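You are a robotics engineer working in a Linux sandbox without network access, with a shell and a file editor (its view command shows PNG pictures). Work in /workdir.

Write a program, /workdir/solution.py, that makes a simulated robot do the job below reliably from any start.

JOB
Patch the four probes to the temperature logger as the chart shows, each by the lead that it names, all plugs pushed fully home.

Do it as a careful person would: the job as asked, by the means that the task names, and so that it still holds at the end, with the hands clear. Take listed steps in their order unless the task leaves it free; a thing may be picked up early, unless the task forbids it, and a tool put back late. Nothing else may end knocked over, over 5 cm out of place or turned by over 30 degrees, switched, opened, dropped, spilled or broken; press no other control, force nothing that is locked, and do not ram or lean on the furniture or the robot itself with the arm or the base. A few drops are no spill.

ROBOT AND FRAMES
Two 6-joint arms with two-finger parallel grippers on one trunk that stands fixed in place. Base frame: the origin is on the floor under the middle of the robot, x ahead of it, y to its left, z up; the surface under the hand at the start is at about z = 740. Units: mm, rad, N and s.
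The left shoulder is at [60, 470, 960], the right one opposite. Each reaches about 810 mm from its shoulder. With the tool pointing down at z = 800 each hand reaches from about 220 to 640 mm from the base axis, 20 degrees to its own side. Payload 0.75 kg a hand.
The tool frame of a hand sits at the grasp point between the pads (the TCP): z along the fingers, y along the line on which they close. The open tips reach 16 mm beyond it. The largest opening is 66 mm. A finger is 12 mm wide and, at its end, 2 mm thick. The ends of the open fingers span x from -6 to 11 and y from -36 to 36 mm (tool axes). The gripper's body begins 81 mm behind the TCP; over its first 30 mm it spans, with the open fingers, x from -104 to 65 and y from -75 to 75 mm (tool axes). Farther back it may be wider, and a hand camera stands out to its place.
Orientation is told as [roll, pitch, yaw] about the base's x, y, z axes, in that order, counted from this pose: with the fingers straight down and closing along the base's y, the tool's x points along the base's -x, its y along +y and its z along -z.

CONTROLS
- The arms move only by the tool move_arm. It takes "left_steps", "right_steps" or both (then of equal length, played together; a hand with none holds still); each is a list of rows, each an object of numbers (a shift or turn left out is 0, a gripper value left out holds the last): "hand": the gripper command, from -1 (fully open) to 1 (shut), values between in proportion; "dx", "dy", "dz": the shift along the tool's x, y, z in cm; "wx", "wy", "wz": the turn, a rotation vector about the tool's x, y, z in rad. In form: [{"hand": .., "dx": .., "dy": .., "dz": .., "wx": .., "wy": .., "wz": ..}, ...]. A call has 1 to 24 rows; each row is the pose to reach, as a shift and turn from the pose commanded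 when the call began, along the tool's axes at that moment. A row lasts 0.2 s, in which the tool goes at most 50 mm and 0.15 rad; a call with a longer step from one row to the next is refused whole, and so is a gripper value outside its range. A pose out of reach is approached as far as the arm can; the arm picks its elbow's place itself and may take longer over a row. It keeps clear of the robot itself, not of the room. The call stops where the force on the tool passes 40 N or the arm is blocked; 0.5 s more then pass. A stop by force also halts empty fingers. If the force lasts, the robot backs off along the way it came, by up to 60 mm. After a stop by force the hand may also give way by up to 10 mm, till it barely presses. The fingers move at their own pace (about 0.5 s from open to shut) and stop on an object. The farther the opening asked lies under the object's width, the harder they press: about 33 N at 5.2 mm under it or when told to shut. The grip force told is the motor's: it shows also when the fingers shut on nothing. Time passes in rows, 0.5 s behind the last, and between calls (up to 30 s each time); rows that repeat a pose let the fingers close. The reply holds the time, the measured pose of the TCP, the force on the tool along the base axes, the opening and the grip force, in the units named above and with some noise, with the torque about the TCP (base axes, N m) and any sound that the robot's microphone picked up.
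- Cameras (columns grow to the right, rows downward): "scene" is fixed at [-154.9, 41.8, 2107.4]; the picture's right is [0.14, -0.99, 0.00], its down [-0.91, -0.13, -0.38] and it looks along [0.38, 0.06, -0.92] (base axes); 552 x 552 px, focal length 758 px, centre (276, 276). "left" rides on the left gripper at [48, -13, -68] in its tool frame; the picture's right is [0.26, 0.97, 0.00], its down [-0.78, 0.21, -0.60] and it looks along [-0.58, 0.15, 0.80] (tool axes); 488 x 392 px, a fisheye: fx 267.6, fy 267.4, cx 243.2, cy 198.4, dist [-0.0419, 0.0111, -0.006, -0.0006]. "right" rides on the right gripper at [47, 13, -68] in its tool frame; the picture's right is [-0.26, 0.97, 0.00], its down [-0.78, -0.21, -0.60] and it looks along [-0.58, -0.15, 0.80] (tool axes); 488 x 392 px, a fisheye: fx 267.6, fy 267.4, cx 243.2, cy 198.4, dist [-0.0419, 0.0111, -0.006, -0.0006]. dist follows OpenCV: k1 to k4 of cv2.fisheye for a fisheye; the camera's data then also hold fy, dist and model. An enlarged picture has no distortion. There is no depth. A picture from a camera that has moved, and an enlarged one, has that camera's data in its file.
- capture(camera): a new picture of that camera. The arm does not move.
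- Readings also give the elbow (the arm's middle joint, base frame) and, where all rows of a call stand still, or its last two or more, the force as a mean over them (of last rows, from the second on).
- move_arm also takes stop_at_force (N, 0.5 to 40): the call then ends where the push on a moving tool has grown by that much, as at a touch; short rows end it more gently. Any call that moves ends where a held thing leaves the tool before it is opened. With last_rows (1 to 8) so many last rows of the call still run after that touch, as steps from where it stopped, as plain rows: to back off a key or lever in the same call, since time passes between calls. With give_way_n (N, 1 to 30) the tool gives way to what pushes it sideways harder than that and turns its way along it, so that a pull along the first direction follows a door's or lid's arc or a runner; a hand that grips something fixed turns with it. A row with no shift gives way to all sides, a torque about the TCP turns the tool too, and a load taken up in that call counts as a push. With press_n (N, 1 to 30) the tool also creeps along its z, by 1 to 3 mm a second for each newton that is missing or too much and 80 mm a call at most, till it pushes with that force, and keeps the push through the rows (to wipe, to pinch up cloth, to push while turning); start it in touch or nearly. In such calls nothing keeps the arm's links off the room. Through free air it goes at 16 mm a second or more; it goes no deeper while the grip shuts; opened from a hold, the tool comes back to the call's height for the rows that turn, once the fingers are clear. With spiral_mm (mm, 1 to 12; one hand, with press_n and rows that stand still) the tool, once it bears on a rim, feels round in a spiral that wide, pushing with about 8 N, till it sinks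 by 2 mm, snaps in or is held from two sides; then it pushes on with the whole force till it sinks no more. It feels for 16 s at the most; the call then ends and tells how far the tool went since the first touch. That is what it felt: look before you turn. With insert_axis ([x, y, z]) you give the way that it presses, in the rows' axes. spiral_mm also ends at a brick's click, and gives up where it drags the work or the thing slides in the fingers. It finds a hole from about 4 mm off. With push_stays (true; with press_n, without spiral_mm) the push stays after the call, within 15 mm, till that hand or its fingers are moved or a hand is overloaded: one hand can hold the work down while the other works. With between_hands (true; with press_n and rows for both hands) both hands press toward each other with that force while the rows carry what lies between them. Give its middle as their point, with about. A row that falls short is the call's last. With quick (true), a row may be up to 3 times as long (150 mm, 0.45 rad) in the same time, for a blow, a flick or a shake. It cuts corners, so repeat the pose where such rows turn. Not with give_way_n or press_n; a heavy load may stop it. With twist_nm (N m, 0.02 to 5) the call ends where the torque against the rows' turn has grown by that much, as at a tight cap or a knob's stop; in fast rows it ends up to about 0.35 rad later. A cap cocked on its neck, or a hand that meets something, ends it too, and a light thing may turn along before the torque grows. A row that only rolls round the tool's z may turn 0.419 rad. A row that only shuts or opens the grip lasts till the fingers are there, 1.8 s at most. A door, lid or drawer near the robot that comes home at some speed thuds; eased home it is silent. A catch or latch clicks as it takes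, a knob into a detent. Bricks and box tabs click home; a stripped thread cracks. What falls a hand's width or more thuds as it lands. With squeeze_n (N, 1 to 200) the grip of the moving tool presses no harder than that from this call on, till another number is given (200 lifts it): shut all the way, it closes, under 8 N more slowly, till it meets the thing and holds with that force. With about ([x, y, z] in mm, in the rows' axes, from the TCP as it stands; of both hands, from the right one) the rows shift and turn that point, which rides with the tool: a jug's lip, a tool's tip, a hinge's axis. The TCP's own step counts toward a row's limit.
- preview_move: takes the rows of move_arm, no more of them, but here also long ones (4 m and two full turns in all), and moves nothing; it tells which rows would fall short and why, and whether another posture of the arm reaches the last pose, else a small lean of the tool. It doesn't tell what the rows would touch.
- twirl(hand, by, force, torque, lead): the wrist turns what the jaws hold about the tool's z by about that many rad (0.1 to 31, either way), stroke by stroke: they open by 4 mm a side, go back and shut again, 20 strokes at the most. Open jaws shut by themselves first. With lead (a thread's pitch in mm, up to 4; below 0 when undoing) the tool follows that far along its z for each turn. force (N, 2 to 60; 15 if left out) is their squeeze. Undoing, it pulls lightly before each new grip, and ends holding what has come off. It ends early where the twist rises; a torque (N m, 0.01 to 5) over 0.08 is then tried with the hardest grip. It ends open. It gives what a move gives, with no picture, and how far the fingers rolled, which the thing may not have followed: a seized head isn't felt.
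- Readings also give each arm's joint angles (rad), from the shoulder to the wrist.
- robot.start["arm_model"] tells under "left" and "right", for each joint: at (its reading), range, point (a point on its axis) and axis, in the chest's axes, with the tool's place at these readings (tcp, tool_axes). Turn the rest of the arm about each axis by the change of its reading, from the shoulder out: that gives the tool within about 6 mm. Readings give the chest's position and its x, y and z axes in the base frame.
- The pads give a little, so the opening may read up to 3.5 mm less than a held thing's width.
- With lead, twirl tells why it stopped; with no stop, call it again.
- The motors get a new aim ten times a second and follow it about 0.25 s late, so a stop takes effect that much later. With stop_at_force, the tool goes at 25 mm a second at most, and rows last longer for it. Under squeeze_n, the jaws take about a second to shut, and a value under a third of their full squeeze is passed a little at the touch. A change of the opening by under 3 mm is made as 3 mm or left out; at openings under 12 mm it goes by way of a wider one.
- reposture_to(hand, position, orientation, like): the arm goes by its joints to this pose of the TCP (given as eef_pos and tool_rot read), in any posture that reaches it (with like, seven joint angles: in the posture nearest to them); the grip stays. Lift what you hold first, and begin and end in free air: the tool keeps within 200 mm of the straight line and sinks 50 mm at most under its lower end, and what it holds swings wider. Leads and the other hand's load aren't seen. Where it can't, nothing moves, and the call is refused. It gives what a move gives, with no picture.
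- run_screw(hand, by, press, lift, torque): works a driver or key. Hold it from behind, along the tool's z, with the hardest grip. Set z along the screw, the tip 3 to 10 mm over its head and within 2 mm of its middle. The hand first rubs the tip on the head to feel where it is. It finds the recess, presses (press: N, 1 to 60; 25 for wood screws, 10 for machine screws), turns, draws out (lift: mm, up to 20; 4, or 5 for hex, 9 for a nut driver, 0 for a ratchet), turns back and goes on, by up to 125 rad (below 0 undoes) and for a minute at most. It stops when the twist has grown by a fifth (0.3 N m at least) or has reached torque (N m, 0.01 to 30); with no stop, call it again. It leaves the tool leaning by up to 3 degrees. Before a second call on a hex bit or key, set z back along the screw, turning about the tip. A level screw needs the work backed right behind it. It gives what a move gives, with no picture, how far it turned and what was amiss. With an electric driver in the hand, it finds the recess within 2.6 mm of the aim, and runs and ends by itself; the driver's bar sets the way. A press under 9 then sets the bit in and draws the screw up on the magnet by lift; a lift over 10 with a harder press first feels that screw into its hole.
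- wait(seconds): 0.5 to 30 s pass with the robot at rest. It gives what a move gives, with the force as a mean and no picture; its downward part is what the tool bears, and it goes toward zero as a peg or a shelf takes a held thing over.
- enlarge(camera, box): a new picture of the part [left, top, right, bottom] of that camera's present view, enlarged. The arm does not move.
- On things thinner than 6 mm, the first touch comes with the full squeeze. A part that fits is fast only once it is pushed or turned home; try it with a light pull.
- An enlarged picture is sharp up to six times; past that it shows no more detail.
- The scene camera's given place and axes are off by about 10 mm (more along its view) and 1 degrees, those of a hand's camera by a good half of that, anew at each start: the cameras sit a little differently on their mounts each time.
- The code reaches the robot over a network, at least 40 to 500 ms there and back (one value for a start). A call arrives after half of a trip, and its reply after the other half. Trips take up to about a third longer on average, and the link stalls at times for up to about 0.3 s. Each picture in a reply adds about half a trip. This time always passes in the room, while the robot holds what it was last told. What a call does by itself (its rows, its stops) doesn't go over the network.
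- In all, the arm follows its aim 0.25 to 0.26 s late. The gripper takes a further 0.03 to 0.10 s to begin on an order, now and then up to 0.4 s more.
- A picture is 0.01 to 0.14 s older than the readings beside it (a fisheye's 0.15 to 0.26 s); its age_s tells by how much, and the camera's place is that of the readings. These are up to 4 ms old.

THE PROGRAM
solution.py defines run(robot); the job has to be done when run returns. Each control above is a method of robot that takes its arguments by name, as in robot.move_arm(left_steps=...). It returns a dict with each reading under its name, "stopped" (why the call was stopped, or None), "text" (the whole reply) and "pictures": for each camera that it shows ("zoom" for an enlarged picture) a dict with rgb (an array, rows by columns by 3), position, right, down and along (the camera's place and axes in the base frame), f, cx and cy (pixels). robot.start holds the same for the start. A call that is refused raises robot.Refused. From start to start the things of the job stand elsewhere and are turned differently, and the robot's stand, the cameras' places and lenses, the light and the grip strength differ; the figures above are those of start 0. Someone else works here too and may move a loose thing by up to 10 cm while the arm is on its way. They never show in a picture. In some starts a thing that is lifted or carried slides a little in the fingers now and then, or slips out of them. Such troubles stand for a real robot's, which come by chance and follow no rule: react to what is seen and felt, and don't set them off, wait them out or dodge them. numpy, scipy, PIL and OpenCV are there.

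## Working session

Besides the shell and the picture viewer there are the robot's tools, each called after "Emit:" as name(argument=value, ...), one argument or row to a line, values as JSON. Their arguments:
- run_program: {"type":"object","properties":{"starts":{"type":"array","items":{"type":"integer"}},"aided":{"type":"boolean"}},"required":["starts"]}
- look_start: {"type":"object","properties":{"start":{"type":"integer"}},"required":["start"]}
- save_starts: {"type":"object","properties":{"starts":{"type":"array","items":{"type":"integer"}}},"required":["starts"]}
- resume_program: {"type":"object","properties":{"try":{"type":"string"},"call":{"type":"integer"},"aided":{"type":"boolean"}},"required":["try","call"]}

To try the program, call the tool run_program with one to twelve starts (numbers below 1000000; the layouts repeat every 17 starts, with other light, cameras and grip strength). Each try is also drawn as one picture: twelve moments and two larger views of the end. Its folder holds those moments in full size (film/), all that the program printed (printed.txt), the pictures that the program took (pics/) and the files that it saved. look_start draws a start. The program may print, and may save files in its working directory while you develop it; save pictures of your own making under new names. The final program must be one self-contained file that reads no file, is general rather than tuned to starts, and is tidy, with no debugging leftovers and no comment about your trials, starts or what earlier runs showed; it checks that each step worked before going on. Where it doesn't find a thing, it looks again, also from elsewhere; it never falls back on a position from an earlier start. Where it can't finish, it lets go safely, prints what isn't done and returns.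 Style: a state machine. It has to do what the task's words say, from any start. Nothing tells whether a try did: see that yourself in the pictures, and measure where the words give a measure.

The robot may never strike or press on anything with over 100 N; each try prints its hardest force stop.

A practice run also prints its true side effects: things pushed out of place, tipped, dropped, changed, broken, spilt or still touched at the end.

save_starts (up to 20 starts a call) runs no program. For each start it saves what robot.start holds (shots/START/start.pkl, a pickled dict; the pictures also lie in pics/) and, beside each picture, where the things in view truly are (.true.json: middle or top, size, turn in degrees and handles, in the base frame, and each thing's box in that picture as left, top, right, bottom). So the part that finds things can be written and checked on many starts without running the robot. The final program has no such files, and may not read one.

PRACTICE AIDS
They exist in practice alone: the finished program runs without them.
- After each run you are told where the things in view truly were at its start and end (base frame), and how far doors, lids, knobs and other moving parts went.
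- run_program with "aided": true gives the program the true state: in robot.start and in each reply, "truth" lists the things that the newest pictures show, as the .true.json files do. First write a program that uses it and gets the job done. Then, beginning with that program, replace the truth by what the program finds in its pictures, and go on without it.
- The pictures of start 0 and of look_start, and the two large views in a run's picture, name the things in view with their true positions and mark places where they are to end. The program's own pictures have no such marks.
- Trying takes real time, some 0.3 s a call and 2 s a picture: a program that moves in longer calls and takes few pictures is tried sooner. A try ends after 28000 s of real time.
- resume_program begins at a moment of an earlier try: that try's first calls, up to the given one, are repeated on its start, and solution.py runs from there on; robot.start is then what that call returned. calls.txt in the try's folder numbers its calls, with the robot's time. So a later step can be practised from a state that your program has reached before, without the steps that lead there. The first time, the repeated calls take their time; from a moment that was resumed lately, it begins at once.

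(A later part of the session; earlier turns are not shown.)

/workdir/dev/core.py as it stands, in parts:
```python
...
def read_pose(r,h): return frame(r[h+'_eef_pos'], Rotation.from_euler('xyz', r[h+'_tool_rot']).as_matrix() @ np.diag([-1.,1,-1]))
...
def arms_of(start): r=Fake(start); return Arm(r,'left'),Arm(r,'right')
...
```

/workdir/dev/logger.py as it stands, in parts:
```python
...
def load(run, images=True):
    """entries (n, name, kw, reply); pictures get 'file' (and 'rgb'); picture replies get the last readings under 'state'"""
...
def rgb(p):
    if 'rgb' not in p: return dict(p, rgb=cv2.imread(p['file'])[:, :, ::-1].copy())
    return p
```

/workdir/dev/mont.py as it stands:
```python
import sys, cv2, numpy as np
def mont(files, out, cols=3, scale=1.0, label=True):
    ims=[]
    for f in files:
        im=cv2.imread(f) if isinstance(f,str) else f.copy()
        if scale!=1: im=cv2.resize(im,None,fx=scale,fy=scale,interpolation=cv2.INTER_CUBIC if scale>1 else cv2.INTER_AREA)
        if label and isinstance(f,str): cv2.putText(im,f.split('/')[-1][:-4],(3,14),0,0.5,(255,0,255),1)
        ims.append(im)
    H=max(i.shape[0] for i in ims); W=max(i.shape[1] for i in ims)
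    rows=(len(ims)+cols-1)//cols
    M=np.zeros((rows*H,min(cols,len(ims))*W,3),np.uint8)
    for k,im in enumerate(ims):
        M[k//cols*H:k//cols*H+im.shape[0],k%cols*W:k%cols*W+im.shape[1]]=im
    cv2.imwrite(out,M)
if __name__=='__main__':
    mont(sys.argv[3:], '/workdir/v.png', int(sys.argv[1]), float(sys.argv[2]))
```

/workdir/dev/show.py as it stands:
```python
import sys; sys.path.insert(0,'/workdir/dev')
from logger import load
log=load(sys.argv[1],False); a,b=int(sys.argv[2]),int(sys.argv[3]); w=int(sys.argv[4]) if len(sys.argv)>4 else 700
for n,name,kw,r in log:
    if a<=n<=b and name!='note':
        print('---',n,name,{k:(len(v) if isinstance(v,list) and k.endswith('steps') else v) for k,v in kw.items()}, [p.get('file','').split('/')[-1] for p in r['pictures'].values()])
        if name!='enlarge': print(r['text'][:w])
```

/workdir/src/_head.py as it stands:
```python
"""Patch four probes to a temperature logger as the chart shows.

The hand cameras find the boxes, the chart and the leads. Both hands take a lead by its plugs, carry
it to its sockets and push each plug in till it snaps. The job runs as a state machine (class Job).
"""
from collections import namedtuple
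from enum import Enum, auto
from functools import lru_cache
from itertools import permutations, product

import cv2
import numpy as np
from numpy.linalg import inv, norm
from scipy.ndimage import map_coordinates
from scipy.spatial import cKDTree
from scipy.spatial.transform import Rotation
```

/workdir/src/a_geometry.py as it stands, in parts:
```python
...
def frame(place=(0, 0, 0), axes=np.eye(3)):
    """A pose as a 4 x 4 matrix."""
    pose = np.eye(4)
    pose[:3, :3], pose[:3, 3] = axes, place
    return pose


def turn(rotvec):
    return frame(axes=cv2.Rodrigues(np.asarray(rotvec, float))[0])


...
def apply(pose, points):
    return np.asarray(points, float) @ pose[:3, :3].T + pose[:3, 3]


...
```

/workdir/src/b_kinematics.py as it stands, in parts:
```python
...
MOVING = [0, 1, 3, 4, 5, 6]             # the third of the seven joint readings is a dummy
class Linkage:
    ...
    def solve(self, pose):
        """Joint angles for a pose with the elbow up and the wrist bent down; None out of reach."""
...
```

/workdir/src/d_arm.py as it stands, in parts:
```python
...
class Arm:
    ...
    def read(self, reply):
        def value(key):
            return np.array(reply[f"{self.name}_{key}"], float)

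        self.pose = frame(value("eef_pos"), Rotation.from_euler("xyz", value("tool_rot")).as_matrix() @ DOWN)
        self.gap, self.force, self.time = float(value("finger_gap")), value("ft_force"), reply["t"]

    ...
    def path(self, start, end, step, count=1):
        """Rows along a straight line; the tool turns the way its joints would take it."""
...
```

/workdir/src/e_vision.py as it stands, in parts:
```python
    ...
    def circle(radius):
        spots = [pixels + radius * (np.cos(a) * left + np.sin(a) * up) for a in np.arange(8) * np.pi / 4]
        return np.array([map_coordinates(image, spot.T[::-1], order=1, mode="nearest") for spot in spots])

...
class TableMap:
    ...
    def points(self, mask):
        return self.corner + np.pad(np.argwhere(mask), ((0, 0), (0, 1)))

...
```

```bash
cd /workdir && cat > dev/joints.py <<'E'
import sys; sys.path.insert(0,'/workdir/dev')
from core import *
run,a,b,h=sys.argv[1],int(sys.argv[2]),int(sys.argv[3]),sys.argv[4]
lg=load('runs/'+run,False); arm={x.name:x for x in arms_of(rgb_start:=dict(lg[0][3],pictures={c:rgb(p) for c,p in lg[0][3]['pictures'].items()}))}[h]
aim=arm.pose; prev=None
for n,name,kw,r in lg[1:]:
    if name!='move_arm': continue
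    rows=kw.get(h+'_steps')
    old=aim
    if rows:
        w=rows[-1]; aim=aim@frame(10*np.array([w['dx'],w['dy'],w['dz']]))@turn([w['wx'],w['wy'],w['wz']])
    pose=read_pose(r,h)
    if rows and (r['stopped'] or 'out of reach' in r['text']): aim=pose
    q=np.array(r[h+'_joint angles'])[MOVING]
    if a<=n<=b and rows:
        qa=arm.linkage.solve(aim); qp=arm.linkage.solve(pose)
        print(n,round(r['t'],1),len(rows),'aim-pose',(aim-pose)[:3,3].round(1),'dq aim',((qa-arm.linkage.solve(old))*1000).round(0),'made',((q-prev)*1000).round(0),'lag',((qa-qp)*1000).round(0),'q3',q[2].round(2))
    prev=q
E
python3 dev/joints.py 016_start0 272 313 right
```

```text
  File "/workdir/dev/joints.py", line 4
    lg=load('runs/'+run,False); arm={x.name:x for x in arms_of(rgb_start:=dict(lg[0][3],pictures={c:rgb(p) for c,p in lg[0][3]['pictures'].items()}))}[h]
                                                               ^^^^^^^^^^^^^^^^^^^^^^^^^^^^^^^^^^^^^^^^^^^^^^^^^^^^^^^^^^^^^^^^^^^^^^^^^^^^^^^^^^^^^
SyntaxError: assignment expression cannot be used in a comprehension iterable expression
```

```bash
cd /workdir && sed -i 's/arms_of(rgb_start:=dict/arms_of(dict/' dev/joints.py && python3 dev/joints.py 016_start0 272 313 right
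```

```text
273 353.5 3 aim-pose [-0.3  3.2 -3.4] dq aim [ -29.  142. -189.  -39.   66.  -13.] made [ -24.  114. -170.  -42.   61.   -3.] lag [  3.  16. -19.   1.   3.  -2.] q3 0.9
275 355.5 5 aim-pose [ 2.8  1.  -3.5] dq aim [-11.  79.  -1. -10. -79.  10.] made [ -5.  82.  -7.  -8. -72.   8.] lag [ -3.  12. -11.  -1.  -7.   0.] q3 0.89
277 357.2 3 aim-pose [ 1.3  0.9 -4.6] dq aim [-15.  41. -85.  22.  36. -32.] made [-16.  40. -85.  19.  33. -28.] lag [ -2.  14. -13.   3.  -2.  -4.] q3 0.8
279 358.4 2 aim-pose [ 1.5  0.2 -4.8] dq aim [ -5.  14. -15. -12.   2.   2.] made [ -5.  19. -28.  -9.  14.  -1.] lag [ -2.   7.   4.  -1. -16.   1.] q3 0.78
281 359.7 2 aim-pose [2.8 0.4 5.1] dq aim [ -1. -16.  37.  -6. -26.   4.] made [  0.   2.  37.  -2. -35.   1.] lag [-3. -9.  2. -3. -6.  3.] q3 0.81
283 361.1 3 aim-pose [ 4.5  4.2 12.5] dq aim [ -2.  -5. -34.  14.  27.  -9.] made [  0.  -2. -18.   6.  25.   0.] lag [ -4. -12. -15.   5.  -2.  -5.] q3 0.79
285 362.3 2 aim-pose [ 4.9  4.1 12.6] dq aim [ -1.   1. -13.   4.   5.  -5.] made [ -2.   0. -10.   3.   3.  -5.] lag [ -4. -12. -16.   5.  -3.  -6.] q3 0.78
287 363.6 2 aim-pose [4.4 2.2 9.6] dq aim [ -0.  -4.  20.  -9. -10.   4.] made [-2. -5.  8.  0. -7. -2.] lag [ -3. -13.  -3.  -3.  -8.  -0.] q3 0.79
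289 364.8 2 aim-pose [ 1.3  3.5 10.1] dq aim [ 4. -4. 10. -4. -7.  3.] made [  0.  -4.  13.  -9. -14.   4.] lag [  1. -13.  -6.   1.  -0.   0.] q3 0.8
291 366.8 6 aim-pose [-1.3  4.2  9.4] dq aim [ 35. -65. 134. -21. -56.  60.] made [ 32. -63. 127. -20. -54.  59.] lag [  5. -15.  -1.   1.  -1.  -0.] q3 0.93
292 368.9 7 aim-pose [-3.2  3.4  7.7] dq aim [  52. -172.   96.   -1.   87.   30.] made [  52. -174.   98.   -6.   84.   30.] lag [  6. -13.  -1.   6.   1.  -2.] q3 1.03
294 370.6 4 aim-pose [ 0.7  2.6 -4.4] dq aim [ -56.  135. -156.   23.   26.  -69.] made [ -50.  105. -138.   23.   26.  -59.] lag [ -1.  16. -17.   8.  -1. -12.] q3 0.89
296 372.7 5 aim-pose [ 2.4  1.  -3.7] dq aim [-11.  79.   1. -13. -82.  13.] made [ -9.  83.  -7.  -5. -75.   3.] lag [-2. 12. -9. -2. -8.  0.] q3 0.88
298 374.3 3 aim-pose [ 1.1  1.  -3.3] dq aim [-15.  38. -80.  23.  34. -41.] made [-16.  41. -80.  14.  32. -28.] lag [ -2.   9.  -8.   6.  -5. -13.] q3 0.8
300 375.6 2 aim-pose [ 1.2  0.2 -3.9] dq aim [-6.  7. -6. -3. -5. -2.] made [ -7.  10. -18.   3.   1. -10.] lag [-2.  8. -1. -0. -9. -5.] q3 0.79
302 376.8 2 aim-pose [ 0.5 -1.4 -4.3] dq aim [-1. -2. 11. -5. -3.  1.] made [ 0.  0.  7. -3. -7.  0.] lag [-2.  4.  6. -2. -8. -5.] q3 0.79
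304 378.0 2 aim-pose [ 1.   2.3 10.8] dq aim [-24. -29.  31.  83. -36. -53.] made [-24.   0.  25.  73. -31. -46.] lag [ -2. -23.  11.   9. -10. -12.] q3 0.82
306 379.4 3 aim-pose [ 3.8  3.8 14.3] dq aim [ -3. -14. -16.  16.  16.  -6.] made [  0. -19.   1.  16.  10. -15.] lag [ -4. -20.  -5.   7.  -6.  -1.] q3 0.82
308 380.7 2 aim-pose [1.6 1.5 9.9] dq aim [ -2.  -3.  18. -10. -12.   6.] made [ -6.  -2.   4.   0. -10.   1.] lag [ -0. -19.   8.  -2.  -7.   4.] q3 0.82
310 381.9 2 aim-pose [-0.9  4.2 10.1] dq aim [ 13.  -4.  10. -11.  -4.  12.] made [ 7. -3.  9. -9.  0. 11.] lag [  6. -20.   8.  -3.  -9.   5.] q3 0.83
312 383.9 6 aim-pose [ 5.2 -1.1 -2.7] dq aim [-26.  33. -57.   8.  23. -29.] made [-14.   5. -46.  10.  26. -26.] lag [ -6.   8.  -5.  -7. -12.   2.] q3 0.79
313 385.6 5 aim-pose [16.9 -8.   0. ] dq aim [-19.  15. -35.  -3.  13. -11.] made [  0.  16. -31.   9.  19. -13.] lag [-25.   7.  -9. -16. -16.   1.] q3 0.76
```

```bash
cd /workdir && cat > dev/lagdata.py <<'E'
import sys; sys.path.insert(0,'/workdir/dev')
from core import *
rowsout=[]
for run in sorted(glob.glob('runs/016_*')+glob.glob('runs/012_*')):
    lg=load(run,False); arms=arms_of(dict(lg[0][3],pictures={c:rgb(p) for c,p in lg[0][3]['pictures'].items()}))
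    for arm in arms:
        h=arm.name; aim=arm.pose; prev=None; tprev=0
        for n,name,kw,r in lg[1:]:
            if name!='move_arm': continue
            rows=kw.get(h+'_steps'); old=aim
            if rows:
                w=rows[-1]; aim=aim@frame(10*np.array([w['dx'],w['dy'],w['dz']]))@turn([w['wx'],w['wy'],w['wz']])
            pose=read_pose(r,h); stop=bool(r['stopped'] or 'out of reach' in r['text'])
            if rows and stop: aim=pose
            q=np.array(r[h+'_joint angles'])[MOVING]
            if rows and prev is not None:
                qa=arm.linkage.solve(aim); qp=arm.linkage.solve(pose); qo=arm.linkage.solve(old)
                if qa is not None and qp is not None and qo is not None:
                    sh=arm.linkage.points[1]
                    rowsout.append(dict(run=run[5:],h=h,n=n,t=r['t'],dt=r['t']-tprev,rows=len(rows),stop=stop,asked=qa-qo,made=q-prev,lag=qa-qp,q=q,reach=norm((apply(pose,[0,0,-150])-sh)[:2]),F=np.array(r[h+'_ft_force']),pos=pose[:3,3],err=(aim-pose)[:3,3]))
                tprev=r['t']
            prev=q
pickle.dump(rowsout,open('dev/lag.pkl','wb')); print(len(rowsout))
E
python3 dev/lagdata.py; python3 -c "import matplotlib; print(matplotlib.__version__)"
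```

```text
1669Traceback (most recent call last):
  File "<string>", line 1, in <module>
    import matplotlib; print(matplotlib.__version__)
    ^^^^^^^^^^^^^^^^^
ModuleNotFoundError: No module named 'matplotlib'
```

```bash
cd /workdir && cat > dev/lagplot.py <<'E'
import pickle,numpy as np,cv2
D=pickle.load(open('dev/lag.pkl','rb'))
D=[d for d in D if not d['stop'] and np.linalg.norm(d['F'])<19 and np.linalg.norm(d['err'])<25]
ims=[]
for j in range(6):
    im=np.full((330,500,3),255,np.uint8)
    for y in range(-30,31,10): cv2.line(im,(0,165-5*y),(500,165-5*y),(200,200,200) if y else (0,0,0),1); cv2.putText(im,str(y),(2,162-5*y),0,.35,(0,0,0))
    for x in range(200,800,100): cv2.putText(im,str(x),(int((x-100)*.75),325),0,.35,(0,0,0))
    for d in D:
        m=d['made'][j]*1000
        if abs(m)<4: continue
        big=abs(m)>40
        c=((0,0,255) if big else (0,160,255)) if m>0 else ((255,0,0) if big else (255,200,0))
        cv2.circle(im,(int((d['reach']-100)*.75),int(165-5000*d['lag'][j])),1,c,-1)
    cv2.putText(im,f'joint {j}',(200,15),0,.5,(0,0,0)); ims.append(im)
cv2.imwrite('dev/o.png',np.vstack([np.hstack(ims[:3]),np.hstack(ims[3:])]))
E
python3 dev/lagplot.py
```

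```text
(no output)
```

View /workdir/dev/o.png

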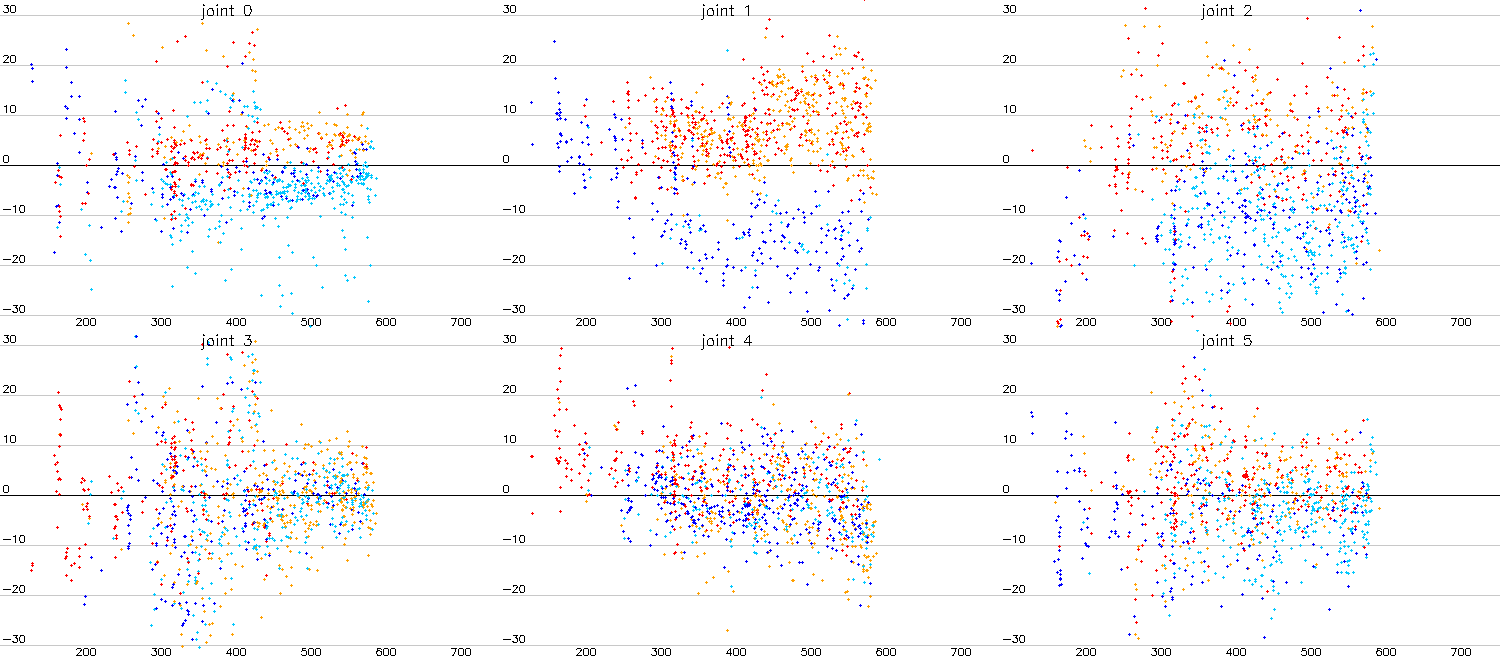

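```bash
cd /workdir && cat > dev/lag2.py <<'E'
import pickle,numpy as np
np.set_printoptions(precision=1,suppress=True,linewidth=170)
D=pickle.load(open('dev/lag.pkl','rb'))
P=[(a,b) for a,b in zip(D,D[1:]) if a['run']==b['run'] and a['h']==b['h'] and not a['stop'] and not b['stop'] and b['dt']<5 and max(np.linalg.norm(x['err']) for x in (a,b))<22]
import re
press={}
for r in {d['run'] for d in D}:
    press[r]={int(m) for m in re.findall(r'^\[(\d+)\] press',open(f'runs/{r}/debug.txt').read(),flags=re.M)}
P=[(a,b) for a,b in P if a['n'] not in press[a['run']] and b['n'] not in press[a['run']]]
for j in range(6):
    print('joint',j)
    for lo,hi in ((250,400),(400,500),(500,600)):
        s=''
        for sa,sb in ((1,1),(-1,-1),(1,-1),(-1,1)):
            v=np.array([1000*(b['asked'][j]-b['made'][j])*sb for a,b in P if lo<b['reach']<=hi and a['made'][j]*sa>.004 and .004<b['made'][j]*sb<.25])
            s+=f" {sa:+d}{sb:+d}: n{len(v):3d} "+(f"{np.median(v):5.1f}±{(np.percentile(v,84)-np.percentile(v,16))/2:4.1f} |" if len(v) else '           |')
        print('  ',lo,s)
E
python3 dev/lag2.py
```

```text
Traceback (most recent call last):
  File "/workdir/dev/lag2.py", line 8, in <module>
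    press[r]={int(m) for m in re.findall(r'^\[(\d+)\] press',open(f'runs/{r}/debug.txt').read(),flags=re.M)}
                                                             ~~~~^^^^^^^^^^^^^^^^^^^^^^^
FileNotFoundError: [Errno 2] No such file or directory: 'runs/012_start9/debug.txt'
```

```bash
cd /workdir && sed -i "s/^D=pickle.load(open('dev\/lag.pkl','rb'))/D=[d for d in pickle.load(open('dev\/lag.pkl','rb')) if d['run'][:3]!='012']/" dev/lag2.py && python3 dev/lag2.py
```

```text
joint 0
   250  +1+1: n 21  -1.0± 5.6 | -1-1: n 48   0.9± 3.0 | +1-1: n 11  12.4± 6.5 | -1+1: n  5   5.3± 6.7 |
   400  +1+1: n 27   0.5± 1.7 | -1-1: n 83   0.4± 3.1 | +1-1: n 23   8.8± 2.7 | -1+1: n  4   4.6± 4.9 |
   500  +1+1: n 17  -1.2± 2.1 | -1-1: n 90  -0.5± 2.2 | +1-1: n 23   6.1± 2.3 | -1+1: n  3   6.4± 0.3 |
joint 1
   250  +1+1: n100   0.6± 3.6 | -1-1: n  7  -2.7± 2.5 | +1-1: n  0            | -1+1: n 16  19.6± 3.3 |
   400  +1+1: n107  -0.1± 3.2 | -1-1: n 24  -3.3± 3.9 | +1-1: n  1  -3.3± 0.0 | -1+1: n 18  22.8± 4.7 |
   500  +1+1: n115  -0.6± 3.3 | -1-1: n 21  -2.9± 4.0 | +1-1: n 11  27.3± 3.7 | -1+1: n 23  26.1± 4.1 |
joint 2
   250  +1+1: n 43  -0.2± 5.4 | -1-1: n 33  -1.1± 4.4 | +1-1: n 24  13.8±11.6 | -1+1: n  7  12.7± 7.1 |
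   400  +1+1: n 41  -1.6± 5.6 | -1-1: n 56  -1.3± 4.5 | +1-1: n 15  17.2± 5.9 | -1+1: n 14   2.9± 8.1 |
   500  +1+1: n 31  -3.1± 7.5 | -1-1: n 79  -1.7± 7.6 | +1-1: n 33  11.5± 8.0 | -1+1: n 26   5.2± 8.2 |
joint 3
   250  +1+1: n 40   1.8± 7.3 | -1-1: n 77  -0.6± 7.8 | +1-1: n 25   1.3± 6.0 | -1+1: n 34  -1.5± 8.6 |
   400  +1+1: n 25   1.2± 7.3 | -1-1: n 58  -0.1± 5.1 | +1-1: n 41   1.3± 4.7 | -1+1: n 38   3.1± 4.6 |
   500  +1+1: n 26  -3.4± 4.2 | -1-1: n 43  -1.4± 3.4 | +1-1: n 36   3.3± 3.1 | -1+1: n 51   2.7± 3.7 |
joint 4
   250  +1+1: n 27  -2.8± 6.1 | -1-1: n 59   0.1± 5.8 | +1-1: n 19   2.2± 3.9 | -1+1: n 48   0.0± 7.4 |
   400  +1+1: n 23  -1.6± 4.1 | -1-1: n 68   0.6± 6.1 | +1-1: n 38   2.8± 4.4 | -1+1: n 36   3.4± 5.8 |
   500  +1+1: n 29  -3.9± 5.2 | -1-1: n 42  -1.1± 6.1 | +1-1: n 52   2.7± 7.0 | -1+1: n 65   2.7± 6.8 |
joint 5
   250  +1+1: n 67   0.1± 8.3 | -1-1: n 20  -1.8± 7.4 | +1-1: n 30   5.2± 9.2 | -1+1: n 26   4.1± 9.4 |
   400  +1+1: n 64  -0.6± 5.1 | -1-1: n 27  -1.2± 8.1 | +1-1: n 24   4.8± 9.3 | -1+1: n 19   7.9± 5.6 |
   500  +1+1: n 30  -1.8± 2.9 | -1-1: n 36  -2.3± 4.2 | +1-1: n 39   7.8± 6.5 | -1+1: n 15   3.2± 6.7 |
```

```bash
cd /workdir && python3 - <<'E'
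s=open('dev/lag2.py').read()
s=s.replace("import re\n","import re\nfor a,b in P: b['made']=b['asked']-(b['lag']-a['lag'])\n")
open('dev/lag3.py','w').write(s)
E
python3 dev/lag3.py; python3 dev/show.py 016_start0 278 283 | cut -c1-900 | head -60
```

```text
joint 0
   250  +1+1: n 21  -0.7± 6.2 | -1-1: n 47   1.1± 3.1 | +1-1: n 10  11.2± 4.3 | -1+1: n  5   7.1± 6.7 |
   400  +1+1: n 26  -0.1± 1.9 | -1-1: n 76   0.3± 3.0 | +1-1: n 22   8.5± 2.7 | -1+1: n  1   2.0± 0.0 |
   500  +1+1: n 17  -0.7± 2.1 | -1-1: n 88  -0.3± 2.1 | +1-1: n 22   5.4± 2.6 | -1+1: n  3   5.9± 1.1 |
joint 1
   250  +1+1: n 96   0.7± 3.6 | -1-1: n  7  -1.8± 2.5 | +1-1: n  1  23.5± 0.0 | -1+1: n 16  18.3± 3.5 |
   400  +1+1: n106  -0.2± 3.3 | -1-1: n 26  -2.4± 3.5 | +1-1: n  1  -4.7± 0.0 | -1+1: n 18  22.5± 4.7 |
   500  +1+1: n104  -0.5± 3.6 | -1-1: n 20  -2.6± 5.4 | +1-1: n 10  28.2± 3.8 | -1+1: n 23  26.4± 5.2 |
joint 2
   250  +1+1: n 41  -0.2± 5.7 | -1-1: n 34  -1.5± 4.0 | +1-1: n 24  14.1±10.1 | -1+1: n  6  12.2± 7.8 |
   400  +1+1: n 40  -1.9± 5.1 | -1-1: n 61  -1.3± 4.6 | +1-1: n 14  17.8± 5.5 | -1+1: n 14   3.3± 8.8 |
   500  +1+1: n 30  -3.3± 6.7 | -1-1: n 70  -2.3± 7.9 | +1-1: n 31  11.8± 8.1 | -1+1: n 27   9.6± 9.4 |
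joint 3
   250  +1+1: n 39   0.4± 8.2 | -1-1: n 73  -1.5± 7.1 | +1-1: n 23  -0.1± 6.1 | -1+1: n 34  -1.1± 8.5 |
   400  +1+1: n 21   0.5± 6.5 | -1-1: n 56  -0.2± 4.7 | +1-1: n 38   0.9± 4.5 | -1+1: n 36   4.3± 4.8 |
   500  +1+1: n 28  -2.2± 4.4 | -1-1: n 38  -0.9± 2.6 | +1-1: n 29   2.8± 2.4 | -1+1: n 48   2.7± 4.5 |
joint 4
   250  +1+1: n 20  -2.9± 6.2 | -1-1: n 64  -0.1± 5.3 | +1-1: n 17   1.6± 3.3 | -1+1: n 40  -0.1± 7.8 |
   400  +1+1: n 22  -1.5± 3.0 | -1-1: n 69   1.8± 6.2 | +1-1: n 37   4.1± 3.6 | -1+1: n 38   3.6± 5.8 |
   500  +1+1: n 29  -3.7± 4.2 | -1-1: n 41  -1.1± 5.8 | +1-1: n 54   1.6± 7.2 | -1+1: n 66   3.2± 5.9 |
joint 5
   250  +1+1: n 70   0.1± 8.7 | -1-1: n 20  -4.6± 7.7 | +1-1: n 31   3.2± 8.9 | -1+1: n 27   3.5±10.6 |
   400  +1+1: n 58  -0.3± 5.5 | -1-1: n 22  -2.1± 6.7 | +1-1: n 24   7.6± 8.9 | -1+1: n 19   7.8± 6.0 |
   500  +1+1: n 28  -1.4± 3.6 | -1-1: n 33  -3.1± 4.2 | +1-1: n 38   7.2± 6.3 | -1+1: n 16   3.6± 7.7 |Traceback (most recent call last):
  File "/workdir/dev/show.py", line 3, in <module>
    log=load(sys.argv[1],False); a,b=int(sys.argv[2]),int(sys.argv[3]); w=int(sys.argv[4]) if len(sys.argv)>4 else 700
  File "/workdir/dev/logger.py", line 19, in load
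    if not run.startswith('/') and not run.startswith('runs'): run = glob.glob(f'/workdir/runs/{run}_*')[0]
                                                                     ~~~~~~~~~~~~~~~~~~~~~~~~~~~~~~~~~~~^^^
IndexError: list index out of range
```

```bash
cd /workdir && cat >> dev/lag3.py <<'E'
S=[(a,b) for a,b in P if all(a['made'][j]*b['made'][j]>0 and abs(b['made'][j])>.004 and abs(a['made'][j])>.004 and abs(b['made'][j])<.2 for j in (1,2))]
E_=np.array([1000*(b['lag']-a['lag']) for a,b in S]); print(len(S)); np.set_printoptions(precision=2); print(np.corrcoef(E_.T)); print(E_.std(0))
for (a,b) in S[::5]: print(b['run'][4:],b['h'][0],b['n'],round(b['dt'],1),int(b['reach']),'asked',(1000*b['asked']).round(0),'dlag',(1000*(b['lag']-a['lag'])).round(0),'derr',(b['err']-a['err']).round(1))
E
python3 dev/lag3.py | tail -n +25
```

```text
191
[[ 1.   -0.17 -0.05  0.    0.14 -0.01]
 [-0.17  1.   -0.76  0.18  0.52 -0.25]
 [-0.05 -0.76  1.   -0.36 -0.8   0.4 ]
 [ 0.    0.18 -0.36  1.    0.44 -0.8 ]
 [ 0.14  0.52 -0.8   0.44  1.   -0.46]
 [-0.01 -0.25  0.4  -0.8  -0.46  1.  ]]
[3.95 3.53 6.08 5.68 6.1  7.82]
start0 l 30 1.5 375 asked [ 134.   75. -124.   -8.   84.  123.] dlag [ 1. -3.  3.  5. -0. -4.] derr [-1.3 -0.3  0.4]
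start0 l 168 1.3 414 asked [ 0. -0.  0. -0. -0.  0.] dlag [-0. -7.  8.  2. -4. -4.] derr [-1.4  0.6  0.8]
start0 l 425 1.5 262 asked [-10.  50.   8. -38. -60.  29.] dlag [-2.  2. -1. -1.  4. -1.] derr [-0.   1.1  0.2]
start0 l 608 2.2 353 asked [   8. -143.   25.   37.   97.  -21.] dlag [-1. -1. -7.  1. 16. -9.] derr [-0.1  1.   1.4]
start0 l 761 1.5 402 asked [ 125.   72. -124.  -25.   82.  129.] dlag [ 1.  2. -5. -4.  2.  7.] derr [ 0.2 -1.3  0.6]
start0 r 108 1.5 469 asked [ -5.  22.  18. -12. -33.   7.] dlag [-4.  2.  2.  4. -5. -4.] derr [-0.3 -1.3 -1.8]
start0 r 275 2.0 580 asked [-11.  79.  -1. -10. -79.  10.] dlag [ -6.  -3.   7.  -2. -10.   2.] derr [ 3.  -2.1 -0.1]
start0 r 296 2.1 581 asked [-11.  79.   1. -13. -82.  13.] dlag [ -1.  -5.   8. -10.  -7.  12.] derr [ 1.7 -1.6  0.7]
start0 r 348 2.0 578 asked [-12.  81.  -5.  -4. -75.   7.] dlag [-3.  3. -1. -2.  2.  7.] derr [ 1.4 -2.3 -1.8]
start0 r 392 1.3 588 asked [ -7.  19. -36.   6.  13. -14.] dlag [ 2. -4.  7. -3. -3.  1.] derr [-0.8 -0.5 -0. ]
start0 r 486 1.5 594 asked [ -8.  22. -39.  16.  24. -20.] dlag [-4.  1. -4. 10.  7. -9.] derr [ 0.8 -1.  -0.1]
start0 r 661 2.1 545 asked [-12.  85.  -4.  -9. -80.  12.] dlag [-3. -2.  5. -4. -4. 11.] derr [ 1.  -2.5 -0.4]
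start0 r 687 1.2 554 asked [ -9.  12. -23.   6.   6. -13.] dlag [ 2. -2.  1. -5.  4.  3.] derr [-0.7 -0.4  0.7]
start11 l 50 3.7 344 asked [-104.  182.    0.  -68. -154.  133.] dlag [ -1.  -3.  -7. -10.  -3.  14.] derr [4.1 0.2 2.8]
start11 l 275 2.9 431 asked [ -21.  103.   -2.  -10. -100.   -9.] dlag [-10.  -1.  15.   8.  -6.  -9.] derr [-0.4  6.  -3.4]
start11 l 358 2.2 367 asked [ -9.  10. -13.  14.  14. -16.] dlag [ -1.   3.  -2. -17.  -3.  17.] derr [ 1.8  0.6 -0.3]
start11 l 517 2.2 439 asked [ -9.   8. -17.  -2.  10.  -1.] dlag [-1.  1. -2. -2.  1.  7.] derr [ 1.  -0.2  0.3]
start11 l 652 3.9 302 asked [  65. -165.   78. -179.   60.  244.] dlag [ 1.  4. -5.  7.  1. -7.] derr [-0.  -0.8 -0.8]
start11 r 135 3.5 316 asked [-122.  147.   89.   50. -198.  -89.] dlag [ -4.   5.  -3.   8.   2. -15.] derr [-1.4 -0.3 -0.4]
start11 r 231 2.6 522 asked [-22.  17. -42.  17.  10. -35.] dlag [ -2.   1.  -0.   6.   7. -10.] derr [-0.6 -1.6 -1. ]
start11 r 379 3.1 564 asked [-12.  76.  10. -13. -86.  18.] dlag [  1.  -5.  14.  -7. -13.  16.] derr [-0.  -0.7 -0.8]
start11 r 452 2.7 538 asked [  94. -190.  123.    3.   97.   63.] dlag [-3.  7. -8.  4.  3. -5.] derr [ 0.8 -1.3 -2.6]
start3 l 36 2.2 405 asked [ 113.   82. -154.    7.   98.   86.] dlag [ 1. -3.  1. 11.  0. -5.] derr [-1.  -1.   0.8]
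start3 l 158 2.0 372 asked [ -6.  10. -20.  14.   8. -21.] dlag [ -2.  -4.   7. -11. -12.   8.] derr [0.6 1.  0.7]
start3 l 258 2.0 399 asked [ -1.  12. -26.  15.  11. -17.] dlag [ 0. -5.  5.  5. -5. -5.] derr [-1.  -0.2  0.7]
start3 l 398 2.2 427 asked [ 112.   87. -151.  -11.   92.  102.] dlag [-0.  4. -1.  5. -4. -5.] derr [-0.3 -1.  -1.4]
start3 r 111 2.0 479 asked [-11.   8. -11.   3.  -2. -10.] dlag [ 2. -2.  3.  3. -2. -9.] derr [-1.1  0.8  0.3]
start3 r 247 2.1 435 asked [ -7.  25.  15.  -2. -37.   1.] dlag [-1. -0.  5. -1. -7.  1.] derr [ 0.3 -0.8 -0.9]
start3 r 343 3.1 330 asked [ -20.   57.  166. -107. -266.  159.] dlag [ 5.  2. -2. -6. -1.  1.] derr [-0.8  0.2  0.3]
start5 l 28 1.5 410 asked [ 114.   89. -150.   19.   93.   72.] dlag [-1. -1.  0.  8. -3. -6.] derr [-0.6 -0.7 -0.2]
start5 l 76 1.6 482 asked [-24.  14. -32.  10.  -1. -29.] dlag [ 1.  0. -2.  5.  7. -8.] derr [-1.2 -0.1  0.1]
start5 l 349 1.4 306 asked [ -4.  42.  12. -36. -47.  27.] dlag [-2.  2. -0. -0. -2. -3.] derr [-0.3  0.5 -0.6]
start5 r 102 2.0 548 asked [ -9.  81.  10. -30. -95.  31.] dlag [ -9.  -7.  16.  -9. -18.  11.] derr [ 4.6 -4.2 -0. ]
start5 r 221 1.4 480 asked [ -8.   7. -13. -11.  -3.   6.] dlag [ 3. -2.  5. -2. -0.  2.] derr [-1.9 -0.2 -0.4]
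start5 r 285 2.0 455 asked [ -11.  102.    3.  -65. -103.   68.] dlag [ -0.  -4.   9.  -8. -12.   5.] derr [-0.4 -0.8 -0.4]
start5 r 319 1.2 465 asked [ -9.   9. -13.   7.   2. -18.] dlag [ 0. -0.  1. -8. -3.  6.] derr [0.6 0.  0.2]
start5 r 440 1.2 515 asked [ -7.   8. -20.   7.   4. -15.] dlag [ 2. -0.  2. -0. -1.  2.] derr [-0.9  0.4 -0.4]
start5 r 480 1.6 506 asked [-15.  29. -55.  16.  19. -25.] dlag [ 3. -1.  2. -6.  3.  2.] derr [-1.2 -0.3  0.1]
start5 r 556 1.6 478 asked [-14.  14.  32.  -7. -44.   6.] dlag [-13.   6.  -6.   1.   3.   6.] derr [ 5.1 -3.1 -1.4]
```

```bash
cd /workdir && python3 - <<'E'
import sys; sys.path.insert(0,'dev')
from logger import load
import glob
for d in sorted(glob.glob('runs/016_*')):
    print(d,[(n,r['heard']) for n,name,kw,r in load(d,False) if name=='move_arm' and r.get('heard') and 'snap' not in str(r['heard'])])
E
grep -v "press\|held\|ring\|lying" runs/016_start11/debug.txt | sed -n 22,140p | cut -c1-170
```

```text
runs/016_start0 []
runs/016_start11 [(295, 'pop'), (630, 'pop')]
runs/016_start3 [(171, 'pop')]
runs/016_start5 [(310, 'pop')]
[49] grip [ 0.5  0.  -4.1] [ -0.    0.  -20.1] 25.0 0.0 165.48
[55] at [ 0.4 -1.6 -3.9] [-0.5 -2.6  9.9]
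[56] gap 12.7
[56] PICK the yellow plug for socket 1 of the probe box
[59] grip [ 0.5 -0.1  0.5] [ 14.3  22.9 -20.1] 30.2 6.13 39.43
[65] pre [-0.1  1.2 -5. ] [0.2 1.2 2.5]
[67] at [-0.9 -0.4 -2.5] [ -6.8 -11.    5.5]
[68] gap 13.2
[68] LIFT the yellow plug for socket 3 of the logger
[69] BRING the yellow plug for socket 3 of the logger
[72] ALIGN the yellow plug for socket 1 of the probe box
[87] PUSH the yellow plug for socket 1 of the probe box
[98] SETBACK the yellow plug for socket 1 of the probe box did not go home
[98] RECOVER the yellow plug for socket 1 of the probe box
[99] LIFT None
[99] BRING None
[102] SETBACK a move was stopped (stopped in row 2 (left hand): the force on the tool passed its limit at 40 N (the readings are from after the stop); the commanded pose 
[102] RECOVER the yellow plug for socket 1 of the probe box
[103] LIFT None
[103] BRING None
[105] LAY_DOWN the yellow plug for socket 1 of the probe box
[107] laid [327.7 332.2 749.4] [-4.3  3.7  3.2]
[110] LIFT None
[110] BRING None
[111] LAY_DOWN the yellow plug for socket 3 of the logger
[113] laid [290.6  32.6 755.2] [-1.6 -4.5  1.4]
[116] LIFT None
[116] BRING None
[116] SURVEY None
[121] seen [('y', 1, array([347., 336., 749.])), ('y', -1, array([296.,  36., 755.])), ('r', 1, array([212., 354., 749.])), ('r', -1, array([ 214., -170.,  755.])), ('b',
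[121] PICK None
[124] grip [-3.5 -0.3 -3.2] [  0.   -5.7 -20.1] 25.7 0.9 67.87
[130] at [-0.7 -0.1 -1.2] [-0.1 -0.1  4.8]
[131] gap 13.0
[131] PICK the blue plug for socket 3 of the probe box
[134] grip [ 0.5 -0.3 -3.2] [  0.   -5.7 -20.1] 25.7 0.42 228.98
[140] at [ 1.2  0.7 -3.3] [ 1.2  2.6 11.4]
[141] gap 13.0
[141] LIFT the blue plug for socket 4 of the logger
[142] BRING the blue plug for socket 4 of the logger
[145] ALIGN the blue plug for socket 3 of the probe box
[152] PUSH the blue plug for socket 3 of the probe box
[162] RELEASE the blue plug for socket 3 of the probe box
[165] seat fit 0.82 [-0.2 -0.4 -0.2]
[165] seated 10.38
[166] BRING None
[168] ALIGN the blue plug for socket 4 of the logger
[175] PUSH the blue plug for socket 4 of the logger
[184] RELEASE the blue plug for socket 4 of the logger
[187] seat fit 0.78 [ 0.6 -0.2  0.6]
[187] seated 10.51
[188] BRING None
[188] SURVEY None
[193] seen [('y', 1, array([346., 337., 749.])), ('y', -1, array([296.,  36., 755.])), ('r', 1, array([212., 354., 749.])), ('r', -1, array([ 214., -170.,  755.])), ('g',
[193] PICK None
[196] grip [ 0.5 -0.4 -3.7] [ -0.   -5.7 -13.8] 25.7 1.52 91.76
[202] at [-0.1 -0.2 -2.8] [-2.7 -1.8 12.3]
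[203] gap 13.0
[203] PICK the green plug for socket 4 of the probe box
[206] grip [ 0.5  0.  -4.1] [ -0.    0.  -20.1] 25.0 0.0 109.71
[212] at [-0.4 -1.  -1.9] [0.8 1.3 6.2]
[213] gap 12.7
[213] LIFT the green plug for socket 2 of the logger
[214] BRING the green plug for socket 2 of the logger
[217] ALIGN the green plug for socket 4 of the probe box
[220] LAY_DOWN the green plug for socket 4 of the probe box
[222] laid [318.1 145.2 751.5] [0.6 0.2 2.2]
[225] LIFT None
[225] BRING None
[227] ALIGN the green plug for socket 2 of the logger
[242] PUSH the green plug for socket 2 of the logger
[251] RELEASE the green plug for socket 2 of the logger
[254] seat fit 0.75 [ 0.4 -0.3  0.5]
[254] seated 10.44
[255] BRING None
[255] SURVEY None
[260] seen [('y', 1, array([338., 341., 749.])), ('y', -1, array([290.,  36., 755.])), ('r', 1, array([212., 354., 749.])), ('r', -1, array([ 214., -170.,  755.])), ('g',
[260] PICK None
[263] grip [-3.5  0.  -4.1] [ -0.    0.  -20.1] 25.0 0.63 85.41
[269] at [-1.2 -0.2 -2.1] [-4.8  4.5  5.1]
[270] gap 13.0
[270] LIFT the green plug for socket 4 of the probe box
[271] BRING the green plug for socket 4 of the probe box
[273] ALIGN the green plug for socket 4 of the probe box
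[284] PUSH the green plug for socket 4 of the probe box
[294] SETBACK the green plug for socket 4 of the probe box is not to be made out in the fingers
[294] RECOVER the green plug for socket 4 of the probe box
[295] LIFT None
[295] BRING None
[296] LAY_DOWN the green plug for socket 4 of the probe box
[298] laid [317.1 163.  748.4] [-1.3  5.3  3. ]
[301] LIFT None
[301] BRING None
[301] SURVEY None
[306] seen [('y', 1, array([338., 342., 749.])), ('y', -1, array([291.,  37., 755.])), ('r', 1, array([212., 354., 749.])), ('r', -1, array([ 214., -169.,  755.])), ('g',
[306] PICK None
[309] grip [ 0.5 -0.   0. ] [  0.   22.9 -20.1] 27.73 3.12 224.65
[315] pre [ 0.5 -0.4 -5.4] [ 2.3 -3.   6.9]
[317] at [-0.3 -0.8 -3.1] [ 2.8  0.1 15.6]
[318] gap 13.0
[318] PICK the red plug for socket 2 of the probe box
[321] grip [0.5 0.  0. ] [ -0.  -22.9 -20.1] 27.73 3.12 226.91
[327] pre [ 0.6  0.1 -5.1] [-0.2  2.8  6.9]
[329] at [-0.6  1.8 -3.4] [ 5.2  3.6 12.2]
[330] gap 15.9
[330] SETBACK the fingers did not close on the red plug for socket 1 of the logger alone
[330] RECOVER the red plug for socket 1 of the logger
[336] PICK None
[339] grip [-3.5  0.   0. ] [ -0.  -22.9 -20.1] 27.73 4.13 227.27
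[345] pre [ 0.1 -1.4 -4.9] [2.5 3.6 6.8]
[347] at [-0.  -0.7 -3. ] [-2.2 -2.3  8.9]
[348] gap 15.4
[348] LIFT the red plug for socket 1 of the logger
[349] BRING the red plug for socket 1 of the logger
[352] ALIGN the red plug for socket 2 of the probe box
[361] PUSH the red plug for socket 2 of the probe box
[371] RELEASE the red plug for socket 2 of the probe box
[374] seat fit 0.77 [-0.  -0.7 -0.1]
[374] seated 10.21
```

```bash
cd /workdir && ls runs/016_start11 runs/016_start11/film; python3 dev/show.py runs/016_start11 99 103 400;  python3 dev/show.py runs/016_start11 628 631 400; grep -v "press\|held\|ring\|lying" runs/016_start11/debug.txt | sed -n 141,240p | cut -c1-140
```

```text
runs/016_start11:
calls.txt
debug.txt
film
film.png
log.pkl
pics
printed.txt
solution.py
states

runs/016_start11/film:
00_0s.png
01_42s.png
02_95s.png
03_138s.png
04_193s.png
05_303s.png
06_422s.png
07_648s.png
08_760s.png
09_887s.png
10_1093s.png
11_1263s.png
--- 99 move_arm {'left_steps': 6} []
t: 170.4
left_eef_pos: [412.4, 312.7, 800.3]
left_tool_rot: [-0.045, -0.349, 0.054]
left_ft_force: [33.7, -7.7, -18.9]
left_torque: [0.12, -0.06, 0.06]
left_finger_gap: 12.7
left_grasp_force: 32.8
left_joint angles: [0.492, 0.295, 0.0, 2.213, -0.428, 0.339, 0.922]
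left_elbow: [187.1, 402.0, 1230.0]
right_eef_pos: [342.7, -86.4, 842.4]
right_tool_rot: [0.01, -0.346, -0.007]
right_ft_force: [0.4, 1.
--- 100 enlarge {'camera': 'left', 'box': [159, 86, 310, 238]} ['123_zoom.png']
--- 101 enlarge {'camera': 'right', 'box': [154, 104, 311, 262]} ['125_zoom.png']
--- 102 move_arm {'left_steps': 4, 'right_steps': 4} []
t: 173.8
left_eef_pos: [402.7, 311.0, 799.6]
left_tool_rot: [-0.037, -0.342, 0.044]
left_ft_force: [-10.4, 1.8, 2.8]
left_torque: [0.1, 0.07, 0.05]
left_finger_gap: 12.7
left_grasp_force: 33.0
left_joint angles: [0.511, 0.283, 0.0, 2.236, -0.449, 0.342, 0.951]
left_elbow: [183.0, 401.0, 1231.0]
right_eef_pos: [342.8, -85.9, 842.3]
right_tool_rot: [0.012, -0.346, -0.005]
right_ft_force: [0.7, 0.9, 
--- 103 move_arm {'left_steps': 6} []
t: 176.1
left_eef_pos: [389.4, 313.6, 798.0]
left_tool_rot: [-0.042, -0.349, 0.061]
left_ft_force: [5.7, -2.2, -2.4]
left_torque: [0.07, 0.06, -0.05]
left_finger_gap: 12.7
left_grasp_force: 32.6
left_joint angles: [0.529, 0.26, 0.0, 2.29, -0.524, 0.316, 1.058]
left_elbow: [176.0, 401.9, 1235.1]
right_eef_pos: [342.8, -86.0, 842.3]
right_tool_rot: [0.012, -0.346, -0.005]
right_ft_force: [0.3, 0.2, 
--- 628 enlarge {'camera': 'left', 'box': [158, 85, 309, 236]} ['685_zoom.png']
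--- 629 enlarge {'camera': 'right', 'box': [155, 95, 311, 251]} ['686_zoom.png']
--- 630 move_arm {'left_steps': 10, 'right_steps': 10} []
t: 1061.9
left_eef_pos: [378.6, 309.9, 839.5]
left_tool_rot: [-0.012, -0.304, 0.028]
left_ft_force: [4.5, -3.7, -3.1]
left_torque: [0.08, 0.04, 0.09]
left_finger_gap: 12.7
left_grasp_force: 33.2
left_joint angles: [0.552, 0.134, 0.0, 2.257, -0.316, 0.511, 0.833]
left_elbow: [143.9, 418.0, 1248.9]
right_eef_pos: [340.8, -80.9, 842.7]
right_tool_rot: [0.028, -0.325, -0.023]
right_ft_force: [5.5, 9.2
--- 631 enlarge {'camera': 'left', 'box': [159, 87, 310, 238]} ['688_zoom.png']
[375] BRING None
[377] ALIGN the red plug for socket 1 of the logger
[382] LAY_DOWN the red plug for socket 1 of the logger
[384] laid [335.  -56.8 758.7] [1.5 1.7 1.9]
[387] LIFT None
[387] BRING None
[387] SURVEY None
[392] seen [('y', 1, array([375., 374., 749.])), ('y', -1, array([293.,  32., 755.])), ('r', -1, array([341., -70., 755.])), ('g', 1, array(
[392] PICK None
[395] grip [ 0.5  0.  -4.1] [ -0.    0.  -20.1] 25.0 0.0 95.47
[401] at [-0.8  0.9 -0.5] [0.3 0.8 3. ]
[402] gap 12.7
[402] LIFT the red plug for socket 1 of the logger
[403] BRING the red plug for socket 1 of the logger
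[405] ALIGN the red plug for socket 1 of the logger
[422] SETBACK the red plug for socket 1 of the logger does not line up with its socket
[422] RECOVER the red plug for socket 1 of the logger
[423] LIFT None
[423] BRING None
[425] ALIGN the red plug for socket 1 of the logger
[442] PUSH the red plug for socket 1 of the logger
[450] SETBACK the red plug for socket 1 of the logger did not go home
[450] RECOVER the red plug for socket 1 of the logger
[451] LIFT None
[452] BRING None
[454] ALIGN the red plug for socket 1 of the logger
[461] PUSH the red plug for socket 1 of the logger
[469] RELEASE the red plug for socket 1 of the logger
[472] seat fit 0.66 [0.2 0.  0.3]
[472] seated 9.7
[473] BRING None
[473] SURVEY None
[478] seen [('y', 1, array([377., 375., 749.])), ('y', -1, array([303.,  28., 755.])), ('g', 1, array([362., 170., 749.]))]
[478] PICK None
[481] grip [ 0.5  0.  -4.1] [ -0.    0.  -20.1] 25.0 0.0 68.61
[487] at [-0.2  0.6 -2.5] [-6.9  6.7  5.9]
[488] gap 13.0
[488] LIFT the green plug for socket 4 of the probe box
[489] BRING the green plug for socket 4 of the probe box
[491] ALIGN the green plug for socket 4 of the probe box
[508] SETBACK the green plug for socket 4 of the probe box does not line up with its socket
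[508] RECOVER the green plug for socket 4 of the probe box
[509] LIFT None
[509] BRING None
[511] ALIGN the green plug for socket 4 of the probe box
[528] PUSH the green plug for socket 4 of the probe box
[538] RELEASE the green plug for socket 4 of the probe box
[541] seat fit 0.8 [-0.2 -0.5 -0.2]
[541] seated 10.14
[542] BRING None
[542] SURVEY None
[547] seen [('y', 1, array([377., 375., 749.])), ('y', -1, array([324.,  32., 755.]))]
[547] PICK None
[550] grip [ 0.5 -0.4 -2.1] [ -0.  -11.5 -20.1] 26.39 1.08 67.3
[556] pre [ 0.   1.8 -4. ] [-10.4   1.7  13.7]
[558] at [ 0.1  0.2 -2.8] [-14.8   0.4  21.5]
[559] gap 13.0
[559] PICK the yellow plug for socket 1 of the probe box
[562] grip [-7.5  0.  -0.4] [ -0.    0.  -20.1] 25.0 5.21 115.98
[568] at [ -3.5   3.6 -10.2] [-1.7 -3.5  5.3]
[569] gap 13.0
[569] LIFT the yellow plug for socket 3 of the logger
[570] BRING the yellow plug for socket 3 of the logger
[571] SETBACK the yellow plug for socket 3 of the logger has slipped out
[571] RECOVER the yellow plug for socket 3 of the logger
[574] LIFT None
[574] BRING None
[576] ALIGN the yellow plug for socket 1 of the probe box
[583] PUSH the yellow plug for socket 1 of the probe box
[594] SETBACK the yellow plug for socket 1 of the probe box did not go home
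[594] RECOVER the yellow plug for socket 1 of the probe box
[595] LIFT None
[595] BRING None
[596] LAY_DOWN the yellow plug for socket 1 of the probe box
[598] laid [335.8 308.8 748.6] [1.  0.7 2.3]
[601] LIFT None
[601] BRING None
[601] SURVEY None
[606] seen [('y', 1, array([335., 307., 749.])), ('y', -1, array([314.,  12., 749.]))]
[606] PICK None
[609] grip [ 0.5  0.  -4.1] [ -0.    0.  -20.1] 25.0 0.0 94.96
[615] at [ 0.3 -0.7 -3.5] [-2.6 -1.8 11.1]
[616] gap 12.7
[616] PICK the yellow plug for socket 1 of the probe box
[619] grip [ 4.5  0.  -0.4] [ -0.    0.  -20.1] 20.0 4.07 122.88
[625] at [ 0.2  2.1 -6.9] [-4.5 -9.6  5.8]
[626] gap 13.0
[626] LIFT the yellow plug for socket 3 of the logger
[627] BRING the yellow plug for socket 3 of the logger
[630] ALIGN the yellow plug for socket 1 of the probe box
[637] PUSH the yellow plug for socket 1 of the probe box
[648] SETBACK the yellow plug for socket 1 of the probe box did not go home
[648] RECOVER the yellow plug for socket 1 of the probe box
[649] LIFT None
[649] BRING None
[652] ALIGN the yellow plug for socket 1 of the probe box
[669] PUSH the yellow plug for socket 1 of the probe box
[678] RELEASE the yellow plug for socket 1 of the probe box
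[681] seat fit 0.75 [-0.  -0.6 -0.2]
[681] seated 10.56
```

```bash
cd /workdir && cat > dev/pics.py <<'E'
import sys; sys.path.insert(0,'/workdir/dev')
from core import *
lg=load('runs/'+sys.argv[1],False); want=[int(x) for x in sys.argv[2].split(',')]; W=int(sys.argv[3]) if len(sys.argv)>3 else 480
ims=[]
for n,name,kw,r in lg:
    if name!='note' and n in want:
        for c,p in r['pictures'].items():
            im=cv2.imread(p['file']); k=W/max(im.shape[:2]); im=cv2.resize(im,None,fx=k,fy=k,interpolation=cv2.INTER_AREA); o=np.zeros((W,W,3),np.uint8); o[:im.shape[0],:im.shape[1]]=im
            cv2.putText(o,f"{n} {kw.get('camera',c)}",(4,16),0,.55,(0,0,255),2); ims.append(o)
C=max(1,min(len(ims),1500//W))
while len(ims)%C: ims.append(np.zeros((W,W,3),np.uint8))
cv2.imwrite('dev/o.png',np.vstack([np.hstack(ims[i:i+C]) for i in range(0,len(ims),C)]))
E
python3 dev/pics.py 016_start11 603,604,605,606,618,622,629,631,633 480
```

```text
(no output)
```

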